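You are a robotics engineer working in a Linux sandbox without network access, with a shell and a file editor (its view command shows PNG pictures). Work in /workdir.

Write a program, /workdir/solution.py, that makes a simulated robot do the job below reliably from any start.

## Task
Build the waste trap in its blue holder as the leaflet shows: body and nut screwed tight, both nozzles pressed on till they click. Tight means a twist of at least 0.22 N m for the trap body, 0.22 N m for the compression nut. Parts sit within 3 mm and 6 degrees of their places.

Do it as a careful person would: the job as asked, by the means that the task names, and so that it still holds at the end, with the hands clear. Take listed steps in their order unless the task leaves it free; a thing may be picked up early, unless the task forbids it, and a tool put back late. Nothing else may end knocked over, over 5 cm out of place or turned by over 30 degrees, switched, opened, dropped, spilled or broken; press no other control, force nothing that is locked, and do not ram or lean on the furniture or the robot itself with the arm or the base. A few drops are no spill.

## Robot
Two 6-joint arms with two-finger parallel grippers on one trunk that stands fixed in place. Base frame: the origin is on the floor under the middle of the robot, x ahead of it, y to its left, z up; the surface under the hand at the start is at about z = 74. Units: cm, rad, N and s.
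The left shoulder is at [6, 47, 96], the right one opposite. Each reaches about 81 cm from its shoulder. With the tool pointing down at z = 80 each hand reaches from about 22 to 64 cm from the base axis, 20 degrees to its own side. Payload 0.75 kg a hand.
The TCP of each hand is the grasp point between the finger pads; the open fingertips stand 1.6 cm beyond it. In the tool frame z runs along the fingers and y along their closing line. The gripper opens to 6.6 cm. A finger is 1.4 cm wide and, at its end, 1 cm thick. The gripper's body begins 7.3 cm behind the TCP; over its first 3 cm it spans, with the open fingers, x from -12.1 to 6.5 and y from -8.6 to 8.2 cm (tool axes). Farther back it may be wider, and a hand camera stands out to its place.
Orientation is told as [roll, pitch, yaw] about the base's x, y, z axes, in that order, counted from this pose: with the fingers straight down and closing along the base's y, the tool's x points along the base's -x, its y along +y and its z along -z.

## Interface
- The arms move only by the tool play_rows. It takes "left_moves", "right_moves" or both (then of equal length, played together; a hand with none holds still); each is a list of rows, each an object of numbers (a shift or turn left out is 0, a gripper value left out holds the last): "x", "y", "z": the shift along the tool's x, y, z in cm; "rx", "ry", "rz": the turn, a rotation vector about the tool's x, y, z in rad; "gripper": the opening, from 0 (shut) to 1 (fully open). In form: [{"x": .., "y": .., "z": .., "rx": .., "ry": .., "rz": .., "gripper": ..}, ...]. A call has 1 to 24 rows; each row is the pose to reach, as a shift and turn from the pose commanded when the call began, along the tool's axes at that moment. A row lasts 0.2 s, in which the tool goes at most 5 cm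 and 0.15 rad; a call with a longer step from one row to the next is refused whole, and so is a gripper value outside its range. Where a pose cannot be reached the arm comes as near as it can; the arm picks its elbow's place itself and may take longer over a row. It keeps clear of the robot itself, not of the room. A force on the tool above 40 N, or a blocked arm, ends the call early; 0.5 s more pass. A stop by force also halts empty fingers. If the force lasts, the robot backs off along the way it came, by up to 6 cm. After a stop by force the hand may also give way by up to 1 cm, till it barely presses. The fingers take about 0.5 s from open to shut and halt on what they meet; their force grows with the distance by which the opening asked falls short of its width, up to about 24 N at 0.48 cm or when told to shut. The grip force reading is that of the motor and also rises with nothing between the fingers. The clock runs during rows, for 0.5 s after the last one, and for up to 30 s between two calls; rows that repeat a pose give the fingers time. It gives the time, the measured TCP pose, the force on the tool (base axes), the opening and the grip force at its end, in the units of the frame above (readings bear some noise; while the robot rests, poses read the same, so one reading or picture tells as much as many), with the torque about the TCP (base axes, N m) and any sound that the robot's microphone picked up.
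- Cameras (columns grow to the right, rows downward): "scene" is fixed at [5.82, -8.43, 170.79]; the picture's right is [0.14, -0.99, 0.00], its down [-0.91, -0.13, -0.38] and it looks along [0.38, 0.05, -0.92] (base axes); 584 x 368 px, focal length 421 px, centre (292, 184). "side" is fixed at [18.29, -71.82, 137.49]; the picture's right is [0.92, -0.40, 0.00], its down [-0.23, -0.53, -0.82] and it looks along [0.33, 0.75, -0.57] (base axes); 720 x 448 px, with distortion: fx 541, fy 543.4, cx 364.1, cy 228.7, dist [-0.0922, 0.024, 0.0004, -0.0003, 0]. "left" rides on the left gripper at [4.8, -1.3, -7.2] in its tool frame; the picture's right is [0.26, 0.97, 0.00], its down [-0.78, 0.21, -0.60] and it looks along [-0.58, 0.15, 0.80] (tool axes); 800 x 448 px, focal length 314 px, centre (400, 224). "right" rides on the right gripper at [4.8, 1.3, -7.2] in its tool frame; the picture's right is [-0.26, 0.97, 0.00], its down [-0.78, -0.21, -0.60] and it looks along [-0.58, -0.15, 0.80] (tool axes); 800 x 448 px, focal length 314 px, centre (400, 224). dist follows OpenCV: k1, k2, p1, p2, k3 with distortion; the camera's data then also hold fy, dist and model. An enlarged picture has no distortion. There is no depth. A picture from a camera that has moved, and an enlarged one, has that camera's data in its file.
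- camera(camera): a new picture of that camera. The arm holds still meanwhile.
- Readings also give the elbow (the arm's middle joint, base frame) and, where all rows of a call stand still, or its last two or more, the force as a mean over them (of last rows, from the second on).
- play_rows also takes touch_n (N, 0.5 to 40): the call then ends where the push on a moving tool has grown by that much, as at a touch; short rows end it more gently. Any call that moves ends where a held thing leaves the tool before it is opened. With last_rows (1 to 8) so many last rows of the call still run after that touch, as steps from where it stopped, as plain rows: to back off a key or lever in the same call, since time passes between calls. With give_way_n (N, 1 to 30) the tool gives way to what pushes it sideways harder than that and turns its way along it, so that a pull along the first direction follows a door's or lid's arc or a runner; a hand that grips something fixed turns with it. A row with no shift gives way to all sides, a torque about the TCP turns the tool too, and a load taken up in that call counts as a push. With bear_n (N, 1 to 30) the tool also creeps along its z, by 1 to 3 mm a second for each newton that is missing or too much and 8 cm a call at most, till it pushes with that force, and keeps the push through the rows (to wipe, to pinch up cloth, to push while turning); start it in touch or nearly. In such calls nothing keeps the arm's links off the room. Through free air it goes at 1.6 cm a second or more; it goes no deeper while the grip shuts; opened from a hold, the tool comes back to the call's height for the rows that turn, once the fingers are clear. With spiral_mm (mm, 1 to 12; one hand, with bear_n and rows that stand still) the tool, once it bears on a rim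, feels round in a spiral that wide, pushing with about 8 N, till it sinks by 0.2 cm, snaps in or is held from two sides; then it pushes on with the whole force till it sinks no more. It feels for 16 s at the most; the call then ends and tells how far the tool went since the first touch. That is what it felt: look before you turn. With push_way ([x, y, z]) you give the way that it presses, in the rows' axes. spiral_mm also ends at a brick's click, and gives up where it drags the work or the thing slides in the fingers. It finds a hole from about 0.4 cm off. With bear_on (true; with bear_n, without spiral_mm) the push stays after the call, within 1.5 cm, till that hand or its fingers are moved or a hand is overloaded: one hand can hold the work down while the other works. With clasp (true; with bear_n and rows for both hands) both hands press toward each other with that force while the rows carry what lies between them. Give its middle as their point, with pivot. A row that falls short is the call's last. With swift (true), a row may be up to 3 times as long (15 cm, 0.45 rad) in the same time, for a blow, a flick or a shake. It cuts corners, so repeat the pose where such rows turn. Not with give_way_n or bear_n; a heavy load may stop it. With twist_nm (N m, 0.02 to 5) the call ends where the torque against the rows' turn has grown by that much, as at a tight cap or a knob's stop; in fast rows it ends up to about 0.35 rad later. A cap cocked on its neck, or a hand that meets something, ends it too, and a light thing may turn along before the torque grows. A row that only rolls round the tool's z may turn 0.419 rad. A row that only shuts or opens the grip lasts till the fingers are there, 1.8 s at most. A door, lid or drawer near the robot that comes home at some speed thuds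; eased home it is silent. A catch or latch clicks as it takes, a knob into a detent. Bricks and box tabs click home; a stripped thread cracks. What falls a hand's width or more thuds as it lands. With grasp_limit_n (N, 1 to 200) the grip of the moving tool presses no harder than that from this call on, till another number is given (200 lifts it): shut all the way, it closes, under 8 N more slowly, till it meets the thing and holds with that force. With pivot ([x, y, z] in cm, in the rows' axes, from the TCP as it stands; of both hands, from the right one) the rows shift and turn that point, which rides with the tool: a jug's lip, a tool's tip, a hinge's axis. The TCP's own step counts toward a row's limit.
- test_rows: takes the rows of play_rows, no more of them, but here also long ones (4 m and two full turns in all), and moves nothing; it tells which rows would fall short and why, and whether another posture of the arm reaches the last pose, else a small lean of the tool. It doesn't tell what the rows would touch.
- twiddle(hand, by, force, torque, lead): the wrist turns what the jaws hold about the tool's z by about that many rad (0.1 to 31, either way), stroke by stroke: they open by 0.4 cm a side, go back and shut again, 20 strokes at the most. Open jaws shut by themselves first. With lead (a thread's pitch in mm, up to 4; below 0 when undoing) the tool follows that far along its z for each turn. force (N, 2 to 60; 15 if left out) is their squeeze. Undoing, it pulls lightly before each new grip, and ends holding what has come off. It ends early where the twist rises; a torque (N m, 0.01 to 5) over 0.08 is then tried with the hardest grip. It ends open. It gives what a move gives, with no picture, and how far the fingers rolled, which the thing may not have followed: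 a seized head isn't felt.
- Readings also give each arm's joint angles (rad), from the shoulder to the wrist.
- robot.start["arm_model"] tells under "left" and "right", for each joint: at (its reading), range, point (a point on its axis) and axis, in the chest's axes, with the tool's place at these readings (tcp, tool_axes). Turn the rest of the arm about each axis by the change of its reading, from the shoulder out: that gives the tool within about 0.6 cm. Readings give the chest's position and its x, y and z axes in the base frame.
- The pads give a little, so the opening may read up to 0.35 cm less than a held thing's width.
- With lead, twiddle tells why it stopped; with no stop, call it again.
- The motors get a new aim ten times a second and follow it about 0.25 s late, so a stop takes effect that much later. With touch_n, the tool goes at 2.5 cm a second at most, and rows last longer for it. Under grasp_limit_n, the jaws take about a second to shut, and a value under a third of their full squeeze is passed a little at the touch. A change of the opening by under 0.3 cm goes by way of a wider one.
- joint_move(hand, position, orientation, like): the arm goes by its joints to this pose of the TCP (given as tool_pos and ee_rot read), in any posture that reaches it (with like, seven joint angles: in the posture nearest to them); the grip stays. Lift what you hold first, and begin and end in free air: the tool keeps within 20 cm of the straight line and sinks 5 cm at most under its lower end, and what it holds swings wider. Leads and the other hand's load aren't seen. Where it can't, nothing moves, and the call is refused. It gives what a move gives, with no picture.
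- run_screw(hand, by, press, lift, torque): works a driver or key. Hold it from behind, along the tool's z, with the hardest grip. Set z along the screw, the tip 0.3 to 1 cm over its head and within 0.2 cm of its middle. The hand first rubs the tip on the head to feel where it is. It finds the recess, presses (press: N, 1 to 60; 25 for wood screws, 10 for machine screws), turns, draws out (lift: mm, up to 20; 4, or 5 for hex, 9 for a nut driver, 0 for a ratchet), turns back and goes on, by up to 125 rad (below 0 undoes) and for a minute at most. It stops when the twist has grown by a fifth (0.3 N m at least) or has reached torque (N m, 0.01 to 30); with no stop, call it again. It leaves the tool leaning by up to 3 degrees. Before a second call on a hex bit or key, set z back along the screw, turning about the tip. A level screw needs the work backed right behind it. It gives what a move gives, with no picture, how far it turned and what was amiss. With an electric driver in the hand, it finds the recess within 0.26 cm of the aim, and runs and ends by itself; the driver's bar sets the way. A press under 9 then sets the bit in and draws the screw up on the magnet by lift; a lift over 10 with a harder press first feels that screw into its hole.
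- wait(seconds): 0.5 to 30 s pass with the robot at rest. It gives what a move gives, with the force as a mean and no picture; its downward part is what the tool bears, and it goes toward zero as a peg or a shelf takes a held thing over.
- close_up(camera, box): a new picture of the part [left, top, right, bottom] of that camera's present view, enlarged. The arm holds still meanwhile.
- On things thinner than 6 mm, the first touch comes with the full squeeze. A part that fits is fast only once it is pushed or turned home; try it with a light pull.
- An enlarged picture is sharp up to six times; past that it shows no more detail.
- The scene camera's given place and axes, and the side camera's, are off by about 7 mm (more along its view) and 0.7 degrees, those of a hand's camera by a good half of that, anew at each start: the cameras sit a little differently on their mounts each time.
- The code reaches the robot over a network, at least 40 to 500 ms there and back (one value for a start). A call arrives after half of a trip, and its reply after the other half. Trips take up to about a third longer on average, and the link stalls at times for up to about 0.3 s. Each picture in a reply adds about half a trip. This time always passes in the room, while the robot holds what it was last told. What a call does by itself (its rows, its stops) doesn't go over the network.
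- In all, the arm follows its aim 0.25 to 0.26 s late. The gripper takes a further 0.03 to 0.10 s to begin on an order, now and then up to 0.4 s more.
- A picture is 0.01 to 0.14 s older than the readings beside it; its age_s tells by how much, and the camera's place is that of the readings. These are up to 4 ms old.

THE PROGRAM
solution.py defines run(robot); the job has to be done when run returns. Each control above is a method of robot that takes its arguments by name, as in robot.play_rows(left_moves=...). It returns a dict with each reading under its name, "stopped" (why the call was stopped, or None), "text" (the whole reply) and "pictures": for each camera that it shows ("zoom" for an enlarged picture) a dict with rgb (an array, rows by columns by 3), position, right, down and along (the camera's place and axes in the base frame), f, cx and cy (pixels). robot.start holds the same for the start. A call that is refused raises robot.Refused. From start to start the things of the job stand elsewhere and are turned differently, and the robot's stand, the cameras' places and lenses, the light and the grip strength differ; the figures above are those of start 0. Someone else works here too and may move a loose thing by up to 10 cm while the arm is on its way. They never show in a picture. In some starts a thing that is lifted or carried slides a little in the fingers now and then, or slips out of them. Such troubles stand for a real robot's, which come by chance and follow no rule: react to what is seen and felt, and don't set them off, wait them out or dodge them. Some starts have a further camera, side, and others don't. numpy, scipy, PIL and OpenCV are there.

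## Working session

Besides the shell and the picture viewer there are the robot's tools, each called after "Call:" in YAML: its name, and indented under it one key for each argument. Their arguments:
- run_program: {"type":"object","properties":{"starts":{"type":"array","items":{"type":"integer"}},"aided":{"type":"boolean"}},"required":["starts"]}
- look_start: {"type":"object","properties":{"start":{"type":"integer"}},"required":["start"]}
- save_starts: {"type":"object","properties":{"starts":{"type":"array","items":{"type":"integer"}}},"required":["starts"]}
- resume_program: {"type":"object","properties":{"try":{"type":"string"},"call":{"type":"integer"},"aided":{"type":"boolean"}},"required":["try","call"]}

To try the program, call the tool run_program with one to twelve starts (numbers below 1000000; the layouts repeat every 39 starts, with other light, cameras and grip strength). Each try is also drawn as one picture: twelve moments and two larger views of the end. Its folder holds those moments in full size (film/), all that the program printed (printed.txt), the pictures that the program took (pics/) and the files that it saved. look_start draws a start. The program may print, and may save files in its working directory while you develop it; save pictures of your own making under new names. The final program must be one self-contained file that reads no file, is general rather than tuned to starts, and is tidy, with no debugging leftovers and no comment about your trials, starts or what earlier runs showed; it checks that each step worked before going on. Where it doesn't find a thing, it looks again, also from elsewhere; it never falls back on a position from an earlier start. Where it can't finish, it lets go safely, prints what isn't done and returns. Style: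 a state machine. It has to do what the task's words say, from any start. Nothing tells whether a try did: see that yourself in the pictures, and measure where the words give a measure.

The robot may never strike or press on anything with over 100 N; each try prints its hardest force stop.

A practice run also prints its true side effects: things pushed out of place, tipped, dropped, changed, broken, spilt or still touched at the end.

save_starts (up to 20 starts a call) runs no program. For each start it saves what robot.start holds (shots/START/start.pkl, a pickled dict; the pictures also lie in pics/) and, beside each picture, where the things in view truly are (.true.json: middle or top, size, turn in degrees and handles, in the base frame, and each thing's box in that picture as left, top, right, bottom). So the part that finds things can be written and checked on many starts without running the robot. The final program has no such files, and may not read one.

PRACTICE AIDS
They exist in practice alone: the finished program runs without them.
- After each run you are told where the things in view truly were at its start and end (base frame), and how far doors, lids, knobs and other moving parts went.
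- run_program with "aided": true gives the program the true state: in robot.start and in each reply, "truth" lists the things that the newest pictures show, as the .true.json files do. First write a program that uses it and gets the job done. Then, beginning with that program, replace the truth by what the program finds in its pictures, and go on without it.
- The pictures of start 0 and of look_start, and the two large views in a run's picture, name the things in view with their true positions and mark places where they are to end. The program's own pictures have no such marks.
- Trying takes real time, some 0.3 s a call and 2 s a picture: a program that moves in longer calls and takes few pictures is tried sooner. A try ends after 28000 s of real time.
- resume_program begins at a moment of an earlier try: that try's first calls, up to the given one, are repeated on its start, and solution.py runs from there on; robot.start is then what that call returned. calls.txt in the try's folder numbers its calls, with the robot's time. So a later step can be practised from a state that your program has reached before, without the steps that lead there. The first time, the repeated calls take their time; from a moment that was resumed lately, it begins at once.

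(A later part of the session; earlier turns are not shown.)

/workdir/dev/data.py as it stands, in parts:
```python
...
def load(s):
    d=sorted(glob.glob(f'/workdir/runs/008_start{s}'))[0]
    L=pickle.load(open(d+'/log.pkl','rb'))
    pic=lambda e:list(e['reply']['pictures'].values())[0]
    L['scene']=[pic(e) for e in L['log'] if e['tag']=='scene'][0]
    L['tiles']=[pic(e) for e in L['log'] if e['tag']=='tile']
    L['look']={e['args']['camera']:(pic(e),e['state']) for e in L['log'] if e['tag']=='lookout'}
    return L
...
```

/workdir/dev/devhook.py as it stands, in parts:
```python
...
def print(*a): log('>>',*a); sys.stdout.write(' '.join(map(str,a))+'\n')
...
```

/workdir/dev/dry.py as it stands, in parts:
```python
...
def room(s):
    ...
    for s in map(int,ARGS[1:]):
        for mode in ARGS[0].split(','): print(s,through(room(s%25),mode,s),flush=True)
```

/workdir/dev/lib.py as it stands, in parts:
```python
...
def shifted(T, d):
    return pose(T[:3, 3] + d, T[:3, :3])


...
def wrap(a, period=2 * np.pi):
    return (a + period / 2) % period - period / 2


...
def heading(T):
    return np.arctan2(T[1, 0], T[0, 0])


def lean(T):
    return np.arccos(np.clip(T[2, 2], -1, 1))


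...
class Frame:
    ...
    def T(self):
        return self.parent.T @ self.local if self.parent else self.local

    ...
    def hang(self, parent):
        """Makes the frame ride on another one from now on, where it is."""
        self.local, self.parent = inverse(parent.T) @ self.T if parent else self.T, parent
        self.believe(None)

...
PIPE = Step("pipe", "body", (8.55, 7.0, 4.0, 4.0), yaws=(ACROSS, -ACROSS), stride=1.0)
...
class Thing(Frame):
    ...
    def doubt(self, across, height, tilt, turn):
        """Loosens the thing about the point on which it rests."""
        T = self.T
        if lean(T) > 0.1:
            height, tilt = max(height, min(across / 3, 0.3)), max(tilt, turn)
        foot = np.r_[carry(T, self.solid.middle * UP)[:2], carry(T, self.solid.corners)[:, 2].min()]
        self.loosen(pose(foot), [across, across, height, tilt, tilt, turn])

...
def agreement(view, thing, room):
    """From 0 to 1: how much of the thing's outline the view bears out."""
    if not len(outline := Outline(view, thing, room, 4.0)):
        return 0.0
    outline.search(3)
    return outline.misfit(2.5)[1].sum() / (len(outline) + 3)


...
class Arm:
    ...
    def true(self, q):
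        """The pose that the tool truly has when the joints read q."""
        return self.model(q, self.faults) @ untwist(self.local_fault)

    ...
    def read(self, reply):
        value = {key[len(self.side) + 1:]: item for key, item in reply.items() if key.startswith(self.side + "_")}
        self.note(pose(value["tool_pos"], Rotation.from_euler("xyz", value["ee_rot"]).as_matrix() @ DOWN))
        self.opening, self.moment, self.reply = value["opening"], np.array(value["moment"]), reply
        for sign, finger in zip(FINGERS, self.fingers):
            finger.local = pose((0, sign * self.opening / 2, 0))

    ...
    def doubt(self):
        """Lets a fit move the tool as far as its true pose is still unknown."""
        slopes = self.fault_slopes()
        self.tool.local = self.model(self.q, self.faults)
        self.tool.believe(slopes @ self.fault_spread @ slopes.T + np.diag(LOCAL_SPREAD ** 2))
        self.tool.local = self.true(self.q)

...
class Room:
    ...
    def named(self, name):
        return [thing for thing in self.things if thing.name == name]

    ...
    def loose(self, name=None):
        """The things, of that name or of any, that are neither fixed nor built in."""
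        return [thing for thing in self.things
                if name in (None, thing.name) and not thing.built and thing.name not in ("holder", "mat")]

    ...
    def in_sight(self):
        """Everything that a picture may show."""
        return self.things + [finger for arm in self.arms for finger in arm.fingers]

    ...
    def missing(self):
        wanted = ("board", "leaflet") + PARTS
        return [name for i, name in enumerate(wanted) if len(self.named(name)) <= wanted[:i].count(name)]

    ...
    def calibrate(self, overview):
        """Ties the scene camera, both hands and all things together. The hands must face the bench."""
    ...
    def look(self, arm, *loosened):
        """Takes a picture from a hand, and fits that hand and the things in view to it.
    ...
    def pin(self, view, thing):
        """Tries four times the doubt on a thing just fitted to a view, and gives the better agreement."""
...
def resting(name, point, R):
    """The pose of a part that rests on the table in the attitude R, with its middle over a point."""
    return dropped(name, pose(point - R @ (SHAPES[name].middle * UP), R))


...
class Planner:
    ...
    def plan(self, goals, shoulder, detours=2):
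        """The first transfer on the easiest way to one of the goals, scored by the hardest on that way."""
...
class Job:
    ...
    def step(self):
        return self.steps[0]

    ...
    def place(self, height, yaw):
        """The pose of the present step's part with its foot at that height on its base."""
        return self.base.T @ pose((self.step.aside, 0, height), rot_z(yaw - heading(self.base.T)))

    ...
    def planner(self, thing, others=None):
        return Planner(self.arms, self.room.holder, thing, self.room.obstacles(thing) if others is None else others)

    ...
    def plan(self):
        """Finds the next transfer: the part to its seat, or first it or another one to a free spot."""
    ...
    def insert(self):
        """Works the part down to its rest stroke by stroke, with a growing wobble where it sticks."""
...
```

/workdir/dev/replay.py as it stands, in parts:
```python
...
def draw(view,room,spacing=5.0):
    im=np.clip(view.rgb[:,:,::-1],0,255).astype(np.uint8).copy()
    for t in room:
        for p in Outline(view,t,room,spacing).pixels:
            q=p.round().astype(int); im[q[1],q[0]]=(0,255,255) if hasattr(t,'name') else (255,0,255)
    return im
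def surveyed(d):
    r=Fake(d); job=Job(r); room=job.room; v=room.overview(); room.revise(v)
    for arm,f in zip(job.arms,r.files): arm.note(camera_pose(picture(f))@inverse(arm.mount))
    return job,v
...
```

Call:
save_starts:
  starts: [25,26,27,28,29,30,31,32,33,34,35,36]

```text
shots/25: start.pkl, pics/000_scene.true.json, pics/000_right.true.json, pics/000_left.true.json, pics/000_side.true.json
shots/26: start.pkl, pics/000_scene.true.json, pics/000_right.true.json, pics/000_left.true.json, pics/000_side.true.json
shots/27: start.pkl, pics/000_scene.true.json, pics/000_right.true.json, pics/000_left.true.json, pics/000_side.true.json
shots/28: start.pkl, pics/000_scene.true.json, pics/000_right.true.json, pics/000_left.true.json, pics/000_side.true.json
shots/29: start.pkl, pics/000_scene.true.json, pics/000_right.true.json, pics/000_left.true.json, pics/000_side.true.json
shots/30: start.pkl, pics/000_scene.true.json, pics/000_right.true.json, pics/000_left.true.json, pics/000_side.true.json
shots/31: start.pkl, pics/000_scene.true.json, pics/000_right.true.json, pics/000_left.true.json, pics/000_side.true.json
shots/32: start.pkl, pics/000_scene.true.json, pics/000_right.true.json, pics/000_left.true.json, pics/000_side.true.json
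shots/33: start.pkl, pics/000_scene.true.json, pics/000_right.true.json, pics/000_left.true.json, pics/000_side.true.json
shots/34: start.pkl, pics/000_scene.true.json, pics/000_right.true.json, pics/000_left.true.json, pics/000_side.true.json
shots/35: start.pkl, pics/000_scene.true.json, pics/000_right.true.json, pics/000_left.true.json, pics/000_side.true.json
shots/36: start.pkl, pics/000_scene.true.json, pics/000_right.true.json, pics/000_left.true.json, pics/000_side.true.json
```

```bash
cd /workdir/dev; grep -l "rooms/" *.py; cat gen.py | head -30; cat rt.py | head -30; python3 -c "
import json;d=json.load(open('/workdir/shots/29/pics/000_scene.true.json'));print(type(d));
for u in (d if isinstance(d,list) else d.get('things',d))[:4]: print(u)"; cat replay.py | head -40
```

```text
dry.py
gen.py
# rooms for the offline planner, from the truth of the seen layouts
import sys; ARGS=sys.argv[1:]; sys.argv=sys.argv[:1]
exec(open('/workdir/dev/plantest.py').read().split("def load(")[0])
NAME={'trap bottom':'bottom','crumb catcher':'catcher','large seal':'seal','cone washer':'cone','inlet pipe':'pipe','check valve':'valve','inlet washer':'washer','trap body':'body','compression nut':'nut','hose nozzle':'nozzle','parts board':'board'}
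for s in range(25):
    fs=sorted(f for k in range(4) for f in glob.glob(f'/workdir/runs/*_start{s+39*k}/ck_0[01]*_choose.pkl') if f.split('/')[3][:3] in('023','024'))
    if fs:
        j=Loader(open(fs[-1],'rb')).load(); things=j.room.things
    else:
        st=pickle.load(open(f'/workdir/shots/{s}/start.pkl','rb')); pic=st['pictures']['scene']; cam=Frame(camera_pose(pic))
        g=mat_gains(pic,cam,spread_points((33,-14),(55,18),.7)); v=View(pic,cam,g); m,h=find(v,'holder',(20,-30),(65,30),[])
        things=[h,Thing('mat',np.eye(4),h),Thing('leaflet',pose(h.T[:3,3]+(31,0,0)))]; tr={}
        for f in glob.glob(f'/workdir/shots/{s}/**/*.true.json',recursive=True):
            d=json.load(open(f)); d=d if isinstance(d,list) else d['things']
            for u in d:
                if u['name'] in NAME and not any(k[0]==u['name'] and np.linalg.norm(np.subtract(k[1],u['centre']))<.5 for k in tr): tr[u['name'],tuple(u['centre'])]=u
        for u in sorted(tr.values(),key=lambda u:u['name']!='parts board'):
            n=NAME[u['name']]; R=rot_z(np.radians(u['yaw']))@rot_x(np.radians(u['tilt']))
            if n=='board': R=rot_z(wrap(np.radians(u['yaw']),np.pi/2))
            T=pose(np.array(u['centre'])-R@SHAPES[n].middle,R); things.append(Thing(n,dropped(n,T,things) if n!='board' else shifted(T,UP*(74-T[2,3]))))
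    h=things[0]
    print(s,bool(fs),h.T[:2,3].round(),len(things),[(t.name,round(np.degrees(lean(t.T)))) for t in things if lean(t.T)>.2],[(t.name,(t.T[:2,3]-h.T[:2,3]).round().tolist()) for t in things if t.name in('leaflet','board')],flush=True)
    pickle.dump([(t.name,t.T) for t in things],open(f'/workdir/dev/rooms/{s}.pkl','wb'))
import sys; sys.argv=sys.argv[:1]+sys.argv[1:]
exec(open('/workdir/dev/plantest.py').read().split("def load(")[0])
np.set_printoptions(precision=2,suppress=True,linewidth=200)
def ck(run,s,n):
    f=[f for f in sorted(glob.glob(f'/workdir/runs/{run}_start{s}/ck_*choose.pkl')) if int(f.split('ck_')[1][:3])<=n][-1]
    return Loader(open(f,'rb')).load()
def put(arm,q): arm.q=q; arm.tool.local=arm.true(q)
def case(run,s,n):
    j=ck(run,s,n); j.plan(); w=j.way; a=w.arm; p=w.thing
    print(s,n,p.name,a.side,'pitch',np.degrees(w.hold.pitch).round(),'score',round(w.score,2))
    T=p.T@w.hold.T; goal=a.joints(shifted(T,5*away(T)))
    t=time.time(); r=route(a,goal,j.room.obstacles()); print('  fetch',r and len(r),f'{time.time()-t:.1f}s',a.q,goal, arm_clearance(a,a.q,j.room.obstacles(),3),arm_clearance(a,goal,j.room.obstacles(),3))
    put(a,a.joints(T)); p.hang(a.tool); a.held=p; a.opening=w.hold.width; put(a,a.joints(shifted(T,2.8*UP)))
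    goal=a.joints(j.aim(j.step.entry+2.0)); ob=j.room.obstacles(p)
    if goal is None: print('  out of reach'); return j
    t=time.time(); r=route(a,goal,ob); print('  hover',r and len(r),f'{time.time()-t:.1f}s',a.q,goal,arm_clearance(a,a.q,ob,3),arm_clearance(a,goal,ob,3))
    return j,a,goal,ob
if __name__=='__main__':
    for s,n in [(83,230),(80,364),(85,420),(86,390),(88,351),(90,422),(79,458),(78,391)]: case('024',s,n)
<class 'dict'>
{'name': 'trap bottom', 'centre': [40.1, 12.7, 76.8], 'size': [5.6, 5.6, 5.6], 'yaw': 166.0, 'tilt': 0, 'foot_top_z': [74.0, 79.6]}
{'name': 'crumb catcher', 'centre': [51.7, 27.8, 76.5], 'size': [4.0, 4.0, 5.0], 'yaw': -175.0, 'tilt': 0, 'foot_top_z': [74.0, 79.0], 'box': [182, 291, 203, 311]}
{'name': 'large seal', 'centre': [63.9, 17.0, 75.8], 'size': [5.8, 5.8, 0.5], 'yaw': -90.0, 'tilt': 0, 'foot_top_z': [75.6, 76.1], 'box': [157, 214, 184, 240]}
{'name': 'cone washer', 'centre': [50.4, -12.8, 74.4], 'size': [4.3, 4.3, 0.9], 'yaw': 146.0, 'tilt': 0, 'foot_top_z': [74.0, 74.9], 'box': [283, 134, 302, 152]}
import sys,json,glob,pickle,time; sys.path.insert(0,'/workdir/dev')
from lib import *
np.set_printoptions(precision=2,suppress=True,linewidth=200)
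def picture(g):
    p=json.load(open(g[:-3]+'json')); p['rgb']=cv2.imread(g)[:,:,::-1].copy(); return p
class Fake:
    def __init__(s,d):
        s.files=[f for f in sorted(glob.glob(f'/workdir/runs/{d}/pics/*.png')) if not f.rsplit('/',1)[1].startswith('000')]
        n=int(d.split('start')[1]); s.start=pickle.load(open(f'/workdir/shots/{n}/start.pkl','rb'))
    def next(s):
        f=s.files.pop(0); return {'pictures':{f.rsplit('_',1)[1][:-4]:picture(f)}}
    def camera(s,camera): return s.next()
    def close_up(s,**k): return s.next()
def draw(view,room,spacing=5.0):
    im=np.clip(view.rgb[:,:,::-1],0,255).astype(np.uint8).copy()
    for t in room:
        for p in Outline(view,t,room,spacing).pixels:
            q=p.round().astype(int); im[q[1],q[0]]=(0,255,255) if hasattr(t,'name') else (255,0,255)
    return im
def surveyed(d):
    r=Fake(d); job=Job(r); room=job.room; v=room.overview(); room.revise(v)
    for arm,f in zip(job.arms,r.files): arm.note(camera_pose(picture(f))@inverse(arm.mount))
    return job,v
_reg=Room.register
def reg(self,arm,view,shown):
    t=time.time(); m=_reg(self,arm,view,shown); print(f'  register {m:.2f} {time.time()-t:.1f}s',end=' '); return m
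Room.register=reg
if __name__=='__main__':
    ims=[]
    for d in sys.argv[1:]:
        job,v=surveyed(d); room=job.room; views=room.calibrate(v)
        for arm,v in zip(job.arms,views[1:]):
            print(d,arm.side,arm.gains,arm.faults[3:6],np.array([agreement(v,t,room.in_sight()) for t in room.things]).round(1)); ims.append(draw(v,room.in_sight()))
    cv2.imwrite('/tmp/m.png',np.vstack([np.hstack(ims[i:i+2]) for i in range(0,len(ims),2)]))
```

```bash
cd /workdir/dev; cat > gen2.py <<'E'
import sys; A=sys.argv[1:]; sys.argv=sys.argv[:1]
from replay import *
for d in A:
    job,v=surveyed(d); room=job.room; room.calibrate(v); s=int(d.split('start')[1])%39; h=room.holder
    print(s,h.T[:2,3],room.missing(),[(t.name,round(np.degrees(lean(t.T)))) for t in room.things if lean(t.T)>.2],flush=True)
    pickle.dump([(t.name,t.T) for t in room.things],open(f'/workdir/dev/rooms/{s}.pkl','wb'))
E
export OMP_NUM_THREADS=1 OPENBLAS_NUM_THREADS=1
python3 gen2.py 035_start{25,26,27,28,29,30} > /tmp/a.txt 2>&1 & python3 gen2.py 035_start{31,32,33,34,35,36} > /tmp/b.txt 2>&1; wait; cat /tmp/a.txt /tmp/b.txt; sed -i 's/room(s%25)/room(s%39)/' dry.py smoke.py
```

```text
  register 0.67 2.5s   register 0.63 2.2s 25 [36.64  6.38] [] []
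  register 0.64 2.8s   register 0.64 2.7s 26 [41.7   5.75] [] []
  register 0.63 1.4s   register 0.63 1.4s 27 [46.14 11.24] [] []
  register 0.62 2.5s   register 0.64 1.9s 28 [40.88  6.36] [] []
  register 0.61 2.3s   register 0.66 2.2s 29 [45.87  1.3 ] [] []
  register 0.57 2.4s   register 0.61 2.5s 30 [46.43  0.72] [] [('pipe', 87)]
  register 0.65 2.6s   register 0.66 2.3s 31 [41.4  15.66] [] []
  register 0.67 2.7s   register 0.66 2.6s 32 [36.36 -9.17] [] []
  register 0.64 1.5s   register 0.66 1.9s 33 [36.12 -9.04] [] []
  register 0.66 1.8s   register 0.62 2.2s 34 [47.06  0.79] [] []
  register 0.61 2.5s   register 0.64 2.8s 35 [42.1   5.89] [] []
  register 0.63 2.2s   register 0.68 2.0s 36 [41.48  5.88] [] []
```

```bash
cd /workdir/dev; cat > sq.py <<'E'
# squaring the pipe at all stands
exec(open('/workdir/dev/dry.py').read().split("if __name__")[0])
def stand(x,y,upto,yaw):
    j=room(27); H=j.room.holder; d=np.array([x,y,74])-H.T[:3,3]
    for t in j.room.things: t.local=shifted(t.T,d); t.parent=None
    while len(j.steps)>upto:
        p=j.room.loose(j.step.name)[0]; p.local=j.place(j.step.seat,yaw if p.name=='pipe' else -np.pi/2); p.hang(j.base); p.built=True; j.steps.pop(0)
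    j.room.named('pipe')[0].built=False; j.steps.insert(0,PIPE); return j
if __name__=='__main__':
  for x,y in [(46.5,11),(46.5,6),(46.5,1),(46.5,-4),(41.5,1),(36.5,-9)]:
    out=''
    for upto in (5,3,2,1):
        for yaw in (95,-97):
            j=stand(x,y,upto,np.radians(yaw))
            try: j.plan(); w=j.way; out+=f' {w.arm.side[0]}{np.degrees(w.hold.pitch):.0f}/{np.degrees(wrap(w.hold.yaw+np.radians(yaw))):.0f}({w.score:.1f})'
            except Trouble: out+=f' none(pick {j.planner(j.room.named("pipe")[0]).picks[0][0]:.1f})'
    print(x,y,out,flush=True)
E
python3 sq.py
```

```text
46.5 11  l6/-40(-0.1) l6/-52(-0.1) l6/-40(-0.1) l6/-52(-0.1) l6/-55(-0.2) l6/-67(-0.2) l6/-55(-0.2) l6/-67(-0.2)
46.5 6  l11/-40(-0.5) l11/-52(-0.5) l11/-40(-0.5) l11/-52(-0.5) l11/-55(-0.5) l11/-52(-0.5) l11/-55(-0.5) l11/-67(-0.5)
46.5 1  l20/-40(-0.9) l20/-52(-0.9) l20/-40(-0.9) l20/-52(-0.9) l20/-55(-1.0) l20/-52(-0.9) l20/-55(-1.0) r29/68(-1.3)
46.5 -4  r20/50(-0.8) r20/38(-0.8) r20/50(-0.8) r20/38(-0.8) r20/50(-0.8) r20/68(-0.8) r20/80(-0.8) r20/68(-0.8)
41.5 1  l11/-55(-0.5) l11/-52(-0.5) l11/-55(-0.5) l11/-52(-0.5) l11/-55(-0.5) l11/-52(-0.6) l11/-55(-0.5) l11/-67(-0.6)
36.5 -9  r0/50(-0.0) r0/53(-0.0) r0/50(-0.0) r0/53(-0.0) r0/65(-0.0) r0/53(-0.0) r0/65(-0.0) r0/53(-0.0)
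```

```bash
cd /workdir/runs/035_start27; awk 'NR>=480 && NR<=530' calls.txt | cut -c1-140; ls pics | grep png | awk -F_ '$1>=480 && $1<=535' | tr '\n' ' '; cat ../../dev/mv.py
```

```text
480 1003.9 s play_rows
481 1004.0 s camera
482 1015.8 s play_rows
483 1021.6 s play_rows
484 1026.7 s play_rows
485 1026.8 s camera
486 1033.8 s play_rows
487 1033.8 s camera
488 1034.0 s close_up
489 1034.1 s close_up
490 1034.2 s close_up
491 1034.3 s close_up
492 1034.4 s close_up
493 1034.5 s close_up
494 1048.2 s play_rows
495 1048.3 s camera
496 1060.1 s play_rows
497 1060.1 s camera
498 1071.7 s play_rows
499 1077.5 s play_rows
500 1077.5 s camera
501 1087.6 s play_rows
502 1093.4 s play_rows
503 1098.6 s play_rows
504 1098.6 s camera
505 1106.0 s play_rows
506 1106.1 s camera
507 1106.2 s close_up
508 1106.3 s close_up
509 1106.5 s close_up
510 1106.6 s close_up
511 1106.7 s close_up
512 1106.8 s close_up
513 1120.7 s play_rows
514 1120.8 s camera
515 1130.6 s play_rows
516 1132.8 s play_rows
517 1133.5 s play_rows
518 1137.1 s play_rows
519 1137.2 s camera
520 1137.3 s close_up
521 1137.4 s close_up
522 1137.5 s close_up
523 1137.6 s close_up
524 1137.7 s close_up
525 1137.9 s close_up
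526 1149.1 s play_rows
527 1151.2 s play_rows
528 1152.0 s play_rows
529 1154.3 s play_rows
530 1154.3 s camera
483_left.png 486_right.png 488_right.png 493_right.png 495_right.png 497_right.png 513_right.png 517_left.png 519_scene.png 520_zoom.png 521_zoom.png 522_zoom.png 523_zoom.png 524_zoom.png 525_zoom.png 527_left.png 529_left.png 532_right.png import cv2,numpy as np,sys
a=[cv2.imread('/workdir/runs/%s_start%s/v_%03d.jpg'%(f.split(':')[0],f.split(':')[1],int(f.split(':')[2]))) for f in sys.argv[1:]]
a=[cv2.resize(i,(800,448),interpolation=cv2.INTER_AREA) for i in a]; a+=[0*a[0]]*(len(a)%2)
cv2.imwrite('/tmp/m.png',np.vstack([np.hstack(a[i:i+2]) for i in range(0,len(a),2)]))
```

```bash
cd /workdir/runs/035_start27; ls pics | grep png | awk -F_ '$1>=425' | tr '\n' ' '; sed -n 425,480p calls.txt | tr '\n' ';'; python3 - <<'E'
import cv2,numpy as np,glob
fs=[f for f in sorted(glob.glob('pics/*.png')) if 470<=int(f[5:8])<=532 and ('left' in f or 'right' in f)]
print(fs)
a=[cv2.resize(cv2.imread(f),(600,336),interpolation=cv2.INTER_AREA) for f in fs]
for im,f in zip(a,fs): cv2.putText(im,f[5:-4],(5,25),0,.8,(0,255,255),2)
a+=[0*a[0]]*(-len(a)%3)
cv2.imwrite('/tmp/m.png',np.vstack([np.hstack(a[i:i+3]) for i in range(0,len(a),3)]))
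E
```

```text
425_right.png 427_right.png 435_right.png 437_right.png 439_right.png 450_right.png 455_left.png 457_left.png 462_left.png 464_left.png 467_left.png 483_left.png 486_right.png 488_right.png 493_right.png 495_right.png 497_right.png 513_right.png 517_left.png 519_scene.png 520_zoom.png 521_zoom.png 522_zoom.png 523_zoom.png 524_zoom.png 525_zoom.png 527_left.png 529_left.png 532_right.png 537_left.png 539_scene.png 540_zoom.png 541_zoom.png 542_zoom.png 543_zoom.png 544_zoom.png 545_zoom.png 547_left.png 549_left.png 552_right.png 557_left.png 559_scene.png 560_zoom.png 561_zoom.png 562_zoom.png 563_zoom.png 564_zoom.png 565_zoom.png 567_left.png 572_scene.png 573_zoom.png 574_zoom.png 575_zoom.png 576_zoom.png 577_zoom.png 578_zoom.png 583_scene.png 584_zoom.png 585_zoom.png 586_zoom.png 587_zoom.png 588_zoom.png 589_zoom.png 594_scene.png 595_zoom.png 596_zoom.png 597_zoom.png 598_zoom.png 599_zoom.png 600_zoom.png 605_scene.png 606_zoom.png 607_zoom.png 608_zoom.png 609_zoom.png 610_zoom.png 611_zoom.png 616_scene.png 617_zoom.png 618_zoom.png 619_zoom.png 620_zoom.png 621_zoom.png 622_zoom.png 627_scene.png 628_zoom.png 629_zoom.png 630_zoom.png 631_zoom.png 632_zoom.png 633_zoom.png 638_scene.png 639_zoom.png 640_zoom.png 641_zoom.png 642_zoom.png 643_zoom.png 644_zoom.png 649_scene.png 650_zoom.png 651_zoom.png 652_zoom.png 653_zoom.png 654_zoom.png 655_zoom.png 425 859.4 s play_rows;426 860.5 s play_rows;427 863.9 s play_rows;428 865.1 s play_rows;429 866.3 s play_rows;430 867.1 s play_rows;431 868.1 s play_rows;432 870.9 s play_rows;433 871.9 s play_rows;434 871.9 s camera;435 879.6 s play_rows;436 885.5 s play_rows;437 885.5 s camera;438 889.0 s play_rows;439 889.2 s camera;440 892.9 s play_rows;441 893.9 s play_rows;442 895.8 s play_rows;443 896.0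 s camera;444 903.0 s play_rows;445 903.1 s camera;446 907.9 s play_rows;447 908.0 s camera;448 911.8 s play_rows;449 913.0 s play_rows;450 914.2 s play_rows;451 915.4 s play_rows;452 916.6 s play_rows;453 917.8 s play_rows;454 921.2 s play_rows;455 922.4 s play_rows;456 923.6 s play_rows;457 924.8 s play_rows;458 925.9 s play_rows;459 926.7 s play_rows;460 928.0 s play_rows;461 930.6 s play_rows;462 931.6 s play_rows;463 931.7 s camera;464 940.4 s play_rows;465 945.2 s play_rows;466 945.2 s camera;467 955.3 s play_rows;468 955.4 s camera;469 955.5 s close_up;470 955.7 s close_up;471 955.8 s close_up;472 955.9 s close_up;473 956.0 s close_up;474 956.2 s close_up;475 970.5 s play_rows;476 970.6 s camera;477 985.2 s play_rows;478 985.3 s camera;479 998.1 s play_rows;480 1003.9 s play_rows;['pics/483_left.png', 'pics/486_right.png', 'pics/488_right.png', 'pics/493_right.png', 'pics/495_right.png', 'pics/497_right.png', 'pics/513_right.png', 'pics/517_left.png', 'pics/527_left.png', 'pics/529_left.png', 'pics/532_right.png']
```

View /tmp/m.png

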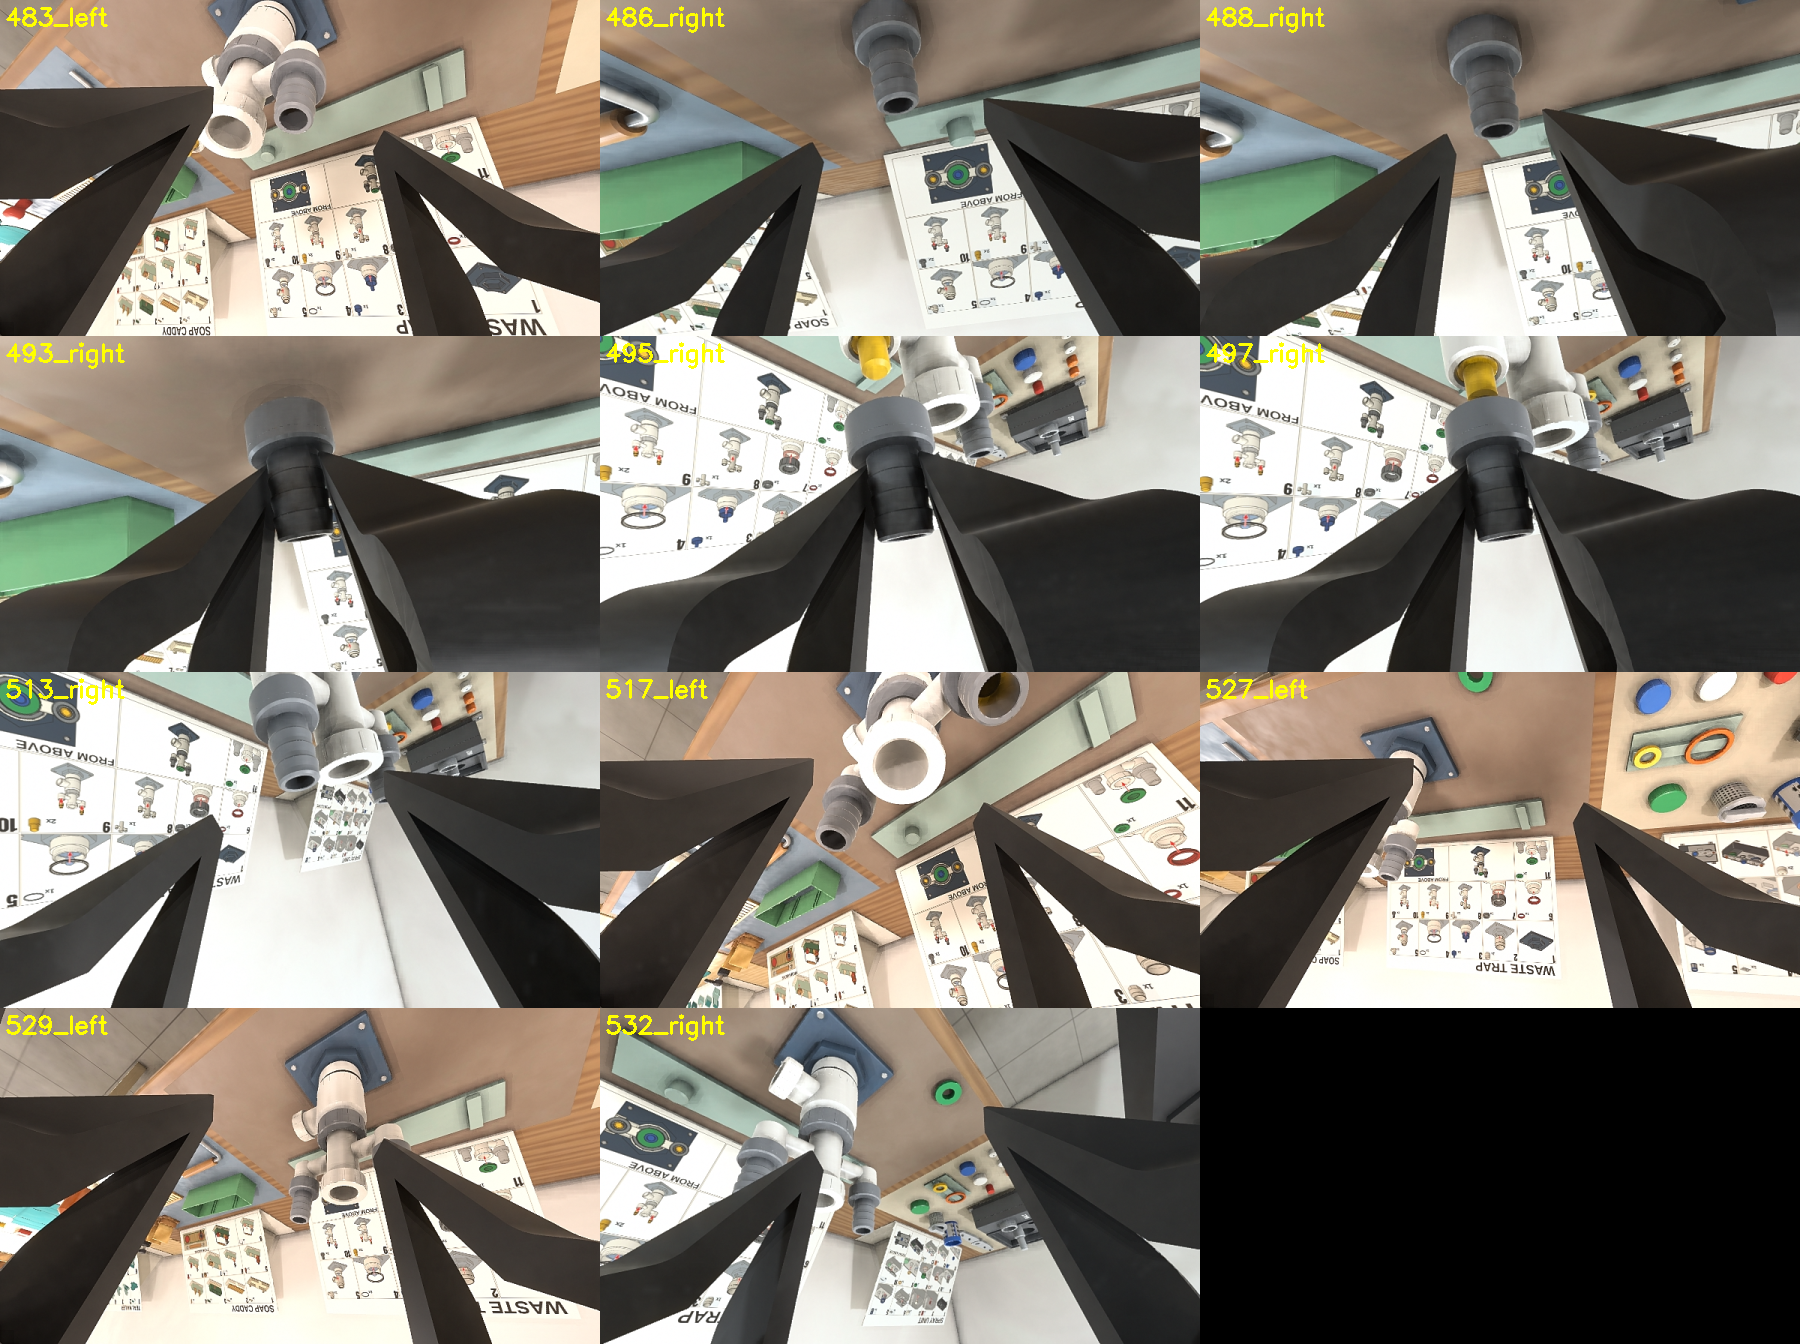

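```bash
cd /workdir/dev; cat > r27.py <<'E'
import sys; sys.argv=sys.argv[:1]
from replay import *
job,v=surveyed('035_start27'); room=job.room; room.calibrate(v); j=job
while len(j.steps)>1:
    p=j.room.loose(j.step.name)[0]; p.local=j.place(j.step.seat,{'pipe':np.radians(95),'bottom':np.radians(150)}.get(p.name,-np.pi/2)); p.hang(j.base); p.built=True; j.steps.pop(0)
pipe=room.named('pipe')[0]; w=room.named('washer')[0]; w.local=resting('washer',np.array([37.2,25.2,74]),np.eye(3))
ims=[]
for n,side in [(483,'left'),(513,'right'),(517,'left')]:
    arm=job.arms[side=='right']; arm.opening=6.6
    job.robot.files=[f'/workdir/runs/035_start27/pics/{n}_{side}.png']
    if n==517: pipe.built=False; pipe.doubt(0.5,0.05,0.05,0.1)
    view=room.look(arm,*([pipe] if n==517 else []))
    print(n,[(t.name,round(agreement(view,t,room.in_sight()),2)) for t in room.things],pipe.middle,np.degrees(heading(pipe.T)),np.degrees(lean(pipe.T)))
    if n==517: print(room.pin(view,pipe),pipe.middle,np.degrees(heading(pipe.T)),np.degrees(lean(pipe.T)))
    ims.append(draw(view,room.in_sight(),3))
cv2.imwrite('/tmp/m.png',np.vstack(ims[1:]))
E
python3 r27.py
```

```text
  register 0.63 1.7s   register 0.63 1.9s 483 [('holder', np.float64(0.6)), ('mat', 0.0), ('board', np.float64(0.63)), ('leaflet', np.float64(0.47)), ('pipe', np.float64(0.34)), ('body', np.float64(0.18)), ('bottom', np.float64(0.57)), ('nut', np.float64(0.41)), ('nozzle', np.float64(0.48)), ('nozzle', np.float64(0.01)), ('catcher', 0.0), ('seal', np.float64(0.04)), ('cone', 0.0), ('washer', 0.0), ('valve', 0.0), ('valve', 0.0)] [46.23 11.29 89.45] 91.6740037346806 0.4238966714385762
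513 [('holder', 0.0), ('mat', 0.0), ('board', np.float64(0.72)), ('leaflet', np.float64(0.82)), ('pipe', np.float64(0.48)), ('body', 0.0), ('bottom', 0.0), ('nut', np.float64(0.29)), ('nozzle', np.float64(0.45)), ('nozzle', np.float64(0.43)), ('catcher', 0.0), ('seal', 0.0), ('cone', 0.0), ('washer', 0.0), ('valve', 0.0), ('valve', 0.0)] [46.23 11.28 89.45] 93.25468546915715 0.4116626400922751
517 [('holder', np.float64(0.7)), ('mat', 0.0), ('board', np.float64(0.57)), ('leaflet', np.float64(0.44)), ('pipe', np.float64(0.11)), ('body', np.float64(0.16)), ('bottom', 0.0), ('nut', np.float64(0.43)), ('nozzle', np.float64(0.41)), ('nozzle', np.float64(0.36)), ('catcher', 0.0), ('seal', 0.0), ('cone', 0.0), ('washer', 0.0), ('valve', np.float64(0.02)), ('valve', 0.0)] [46.13 11.28 89.48] 94.37002767660886 0.9030788828810257
0.11125022911292078 [46.13 11.28 89.48] 94.37002767660886 0.9030788828810257
```

View /tmp/m.png

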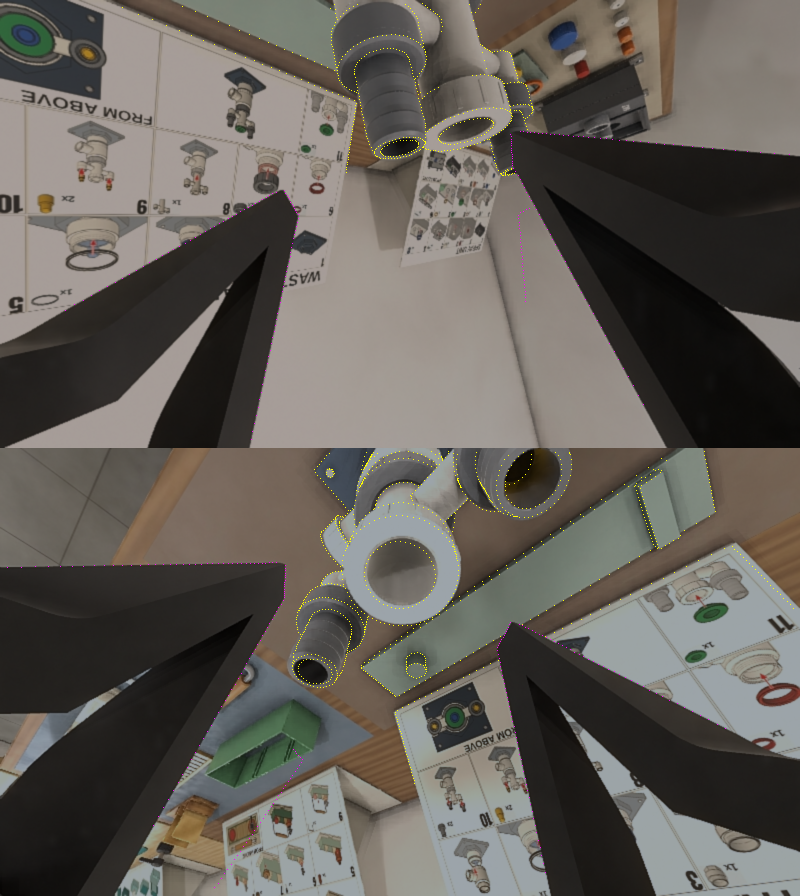

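```bash
cd /workdir; ls runs | grep ^028; f=$(ls -d runs/028_*|head -1); grep -E "^screw|wind|tighten|grip|!" $f/log.txt | awk '/^screw/{n++} n>=1' | head -50 | cut -c1-170
```

```text
028_start195
028_start200
028_start203
028_start206
028_start207
028_start209
028_start210
028_start211
028_start213
028_start215
028_start217
028_start218
screw [127] t=305 body
  . grip 4.29 of 4.4 [ 0.24 -0.01 -0.04]
  . wind 4.50 got 4.49 M 0.06 [0.01 0.08 5.09] lean 0.3 yaw -158 F [-4. -5.  4.] op 4.3
  . wind 0.91 got 0.91 M 0.08 [0.07 0.04 5.06] lean 0.3 yaw 150 F [-5. -5.  4.] op 4.3
  . grip 4.38 of 4.4 [ 0.22  0.04 -0.04]
  . wind 4.50 got 4.49 M 0.01 [0.1 0.  4.8] lean 0.5 yaw -108 F [-7. -9.  7.] op 4.35
  . wind 0.91 got 0.91 M 0.05 [ 0.06 -0.11  4.77] lean 0.4 yaw -160 F [-4. -4.  8.] op 4.35
  . grip 4.34 of 4.4 [ 0.05  0.1  -0.13]
  . wind 3.57 got 3.56 M 0.07 [0.39 0.01 4.6 ] lean 0.8 yaw -5 F [ 6.  7. 14.] op 4.33
  . wind 0.80 got 0.80 M 0.07 [0.14 0.01 4.52] lean 0.6 yaw -50 F [ 2.  2. 12.] op 4.33
   ! [169] stopped in row 20 (right hand): the torque grew by the amount asked | 
  . wind 0.80 got 0.64 M 0.06 [ 0.09 -0.02  4.49] lean 0.4 yaw -87 F [6. 8. 5.] op 4.33
  tighten True by 0.039 M 0.46 [ 0.06 -0.04  4.5 ] lean 0.3 yaw -90 F [2. 3. 2.] op 4.33
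  . grip 4.14 of 4.29 [ 0.01 -0.03 -0.11]
  . grip 5.24 of 5.28 [ 0.02 -0.11 -0.09]
screw [233] t=568 nut
  . grip 5.2 of 5.28 [ 0.09  0.01 -0.12]
  . wind 4.50 got 4.49 M 0.04 [0.03 0.03 6.91] lean 0.3 yaw 133 F [3. 4. 3.] op 5.2
  . wind 0.91 got 0.91 M 0.08 [-0.04 -0.03  6.87] lean 0.4 yaw 81 F [3. 5. 2.] op 5.2
  . grip 5.18 of 5.28 [ 0.25 -0.05 -0.2 ]
  . wind 4.50 got 4.49 M 0.01 [-0.03  0.08  6.7 ] lean 1.0 yaw -178 F [ 2.  2. 10.] op 5.21
  . wind 0.91 got 0.91 M 0.05 [0.01 0.08 6.65] lean 1.0 yaw 130 F [ 0. -0.  9.] op 5.21
  . grip 5.14 of 5.28 [ 0.16 -0.08 -0.24]
  . wind 3.10 got 3.10 M 0.04 [-0.05 -0.03  6.39] lean 0.1 yaw -48 F [4. 5. 7.] op 5.14
  . wind 0.80 got 0.79 M 0.07 [-0.01  0.03  6.36] lean 0.3 yaw -93 F [7. 9. 7.] op 5.14
  . wind 0.80 got 0.81 M 0.07 [0.02 0.04 6.35] lean 0.3 yaw -140 F [6. 8. 8.] op 5.14
   ! [274] stopped in row 12 (right hand): the torque grew by the amount asked | 
  . wind 0.70 got 0.33 M 0.04 [0.   0.05 6.33] lean 0.4 yaw -159 F [5. 6. 3.] op 5.14
  tighten True by 0.075 M 0.39 [-0.01 -0.    6.33] lean 0.5 yaw -163 F [-0.  1. -0.] op 5.14
  . grip 4.08 of 4.2 [0.01 0.   0.03]
  . grip 4.08 of 4.2 [0.06 0.06 0.11]
  . grip 1.08 of 1.2 [-0.07 -0.05  0.01]
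  . grip 1.84 of 2.08 [-0.08 -0.01 -0.05]
  . grip 1.09 of 1.2 [ 0.   -0.1  -0.08]
  . grip 1.84 of 2.08 [-0.01  0.08  0.02]
   ! [428]  | heard: snap
   ! [431] stopped in row 5 (right hand): the held thing left the tool | 
  . grip 1.82 of 2.08 [-0.02  0.01  0.08]
   ! [469]  | heard: snap
  . grip 3.87 of 3.98 [ 0.06  0.03 -0.09]
```

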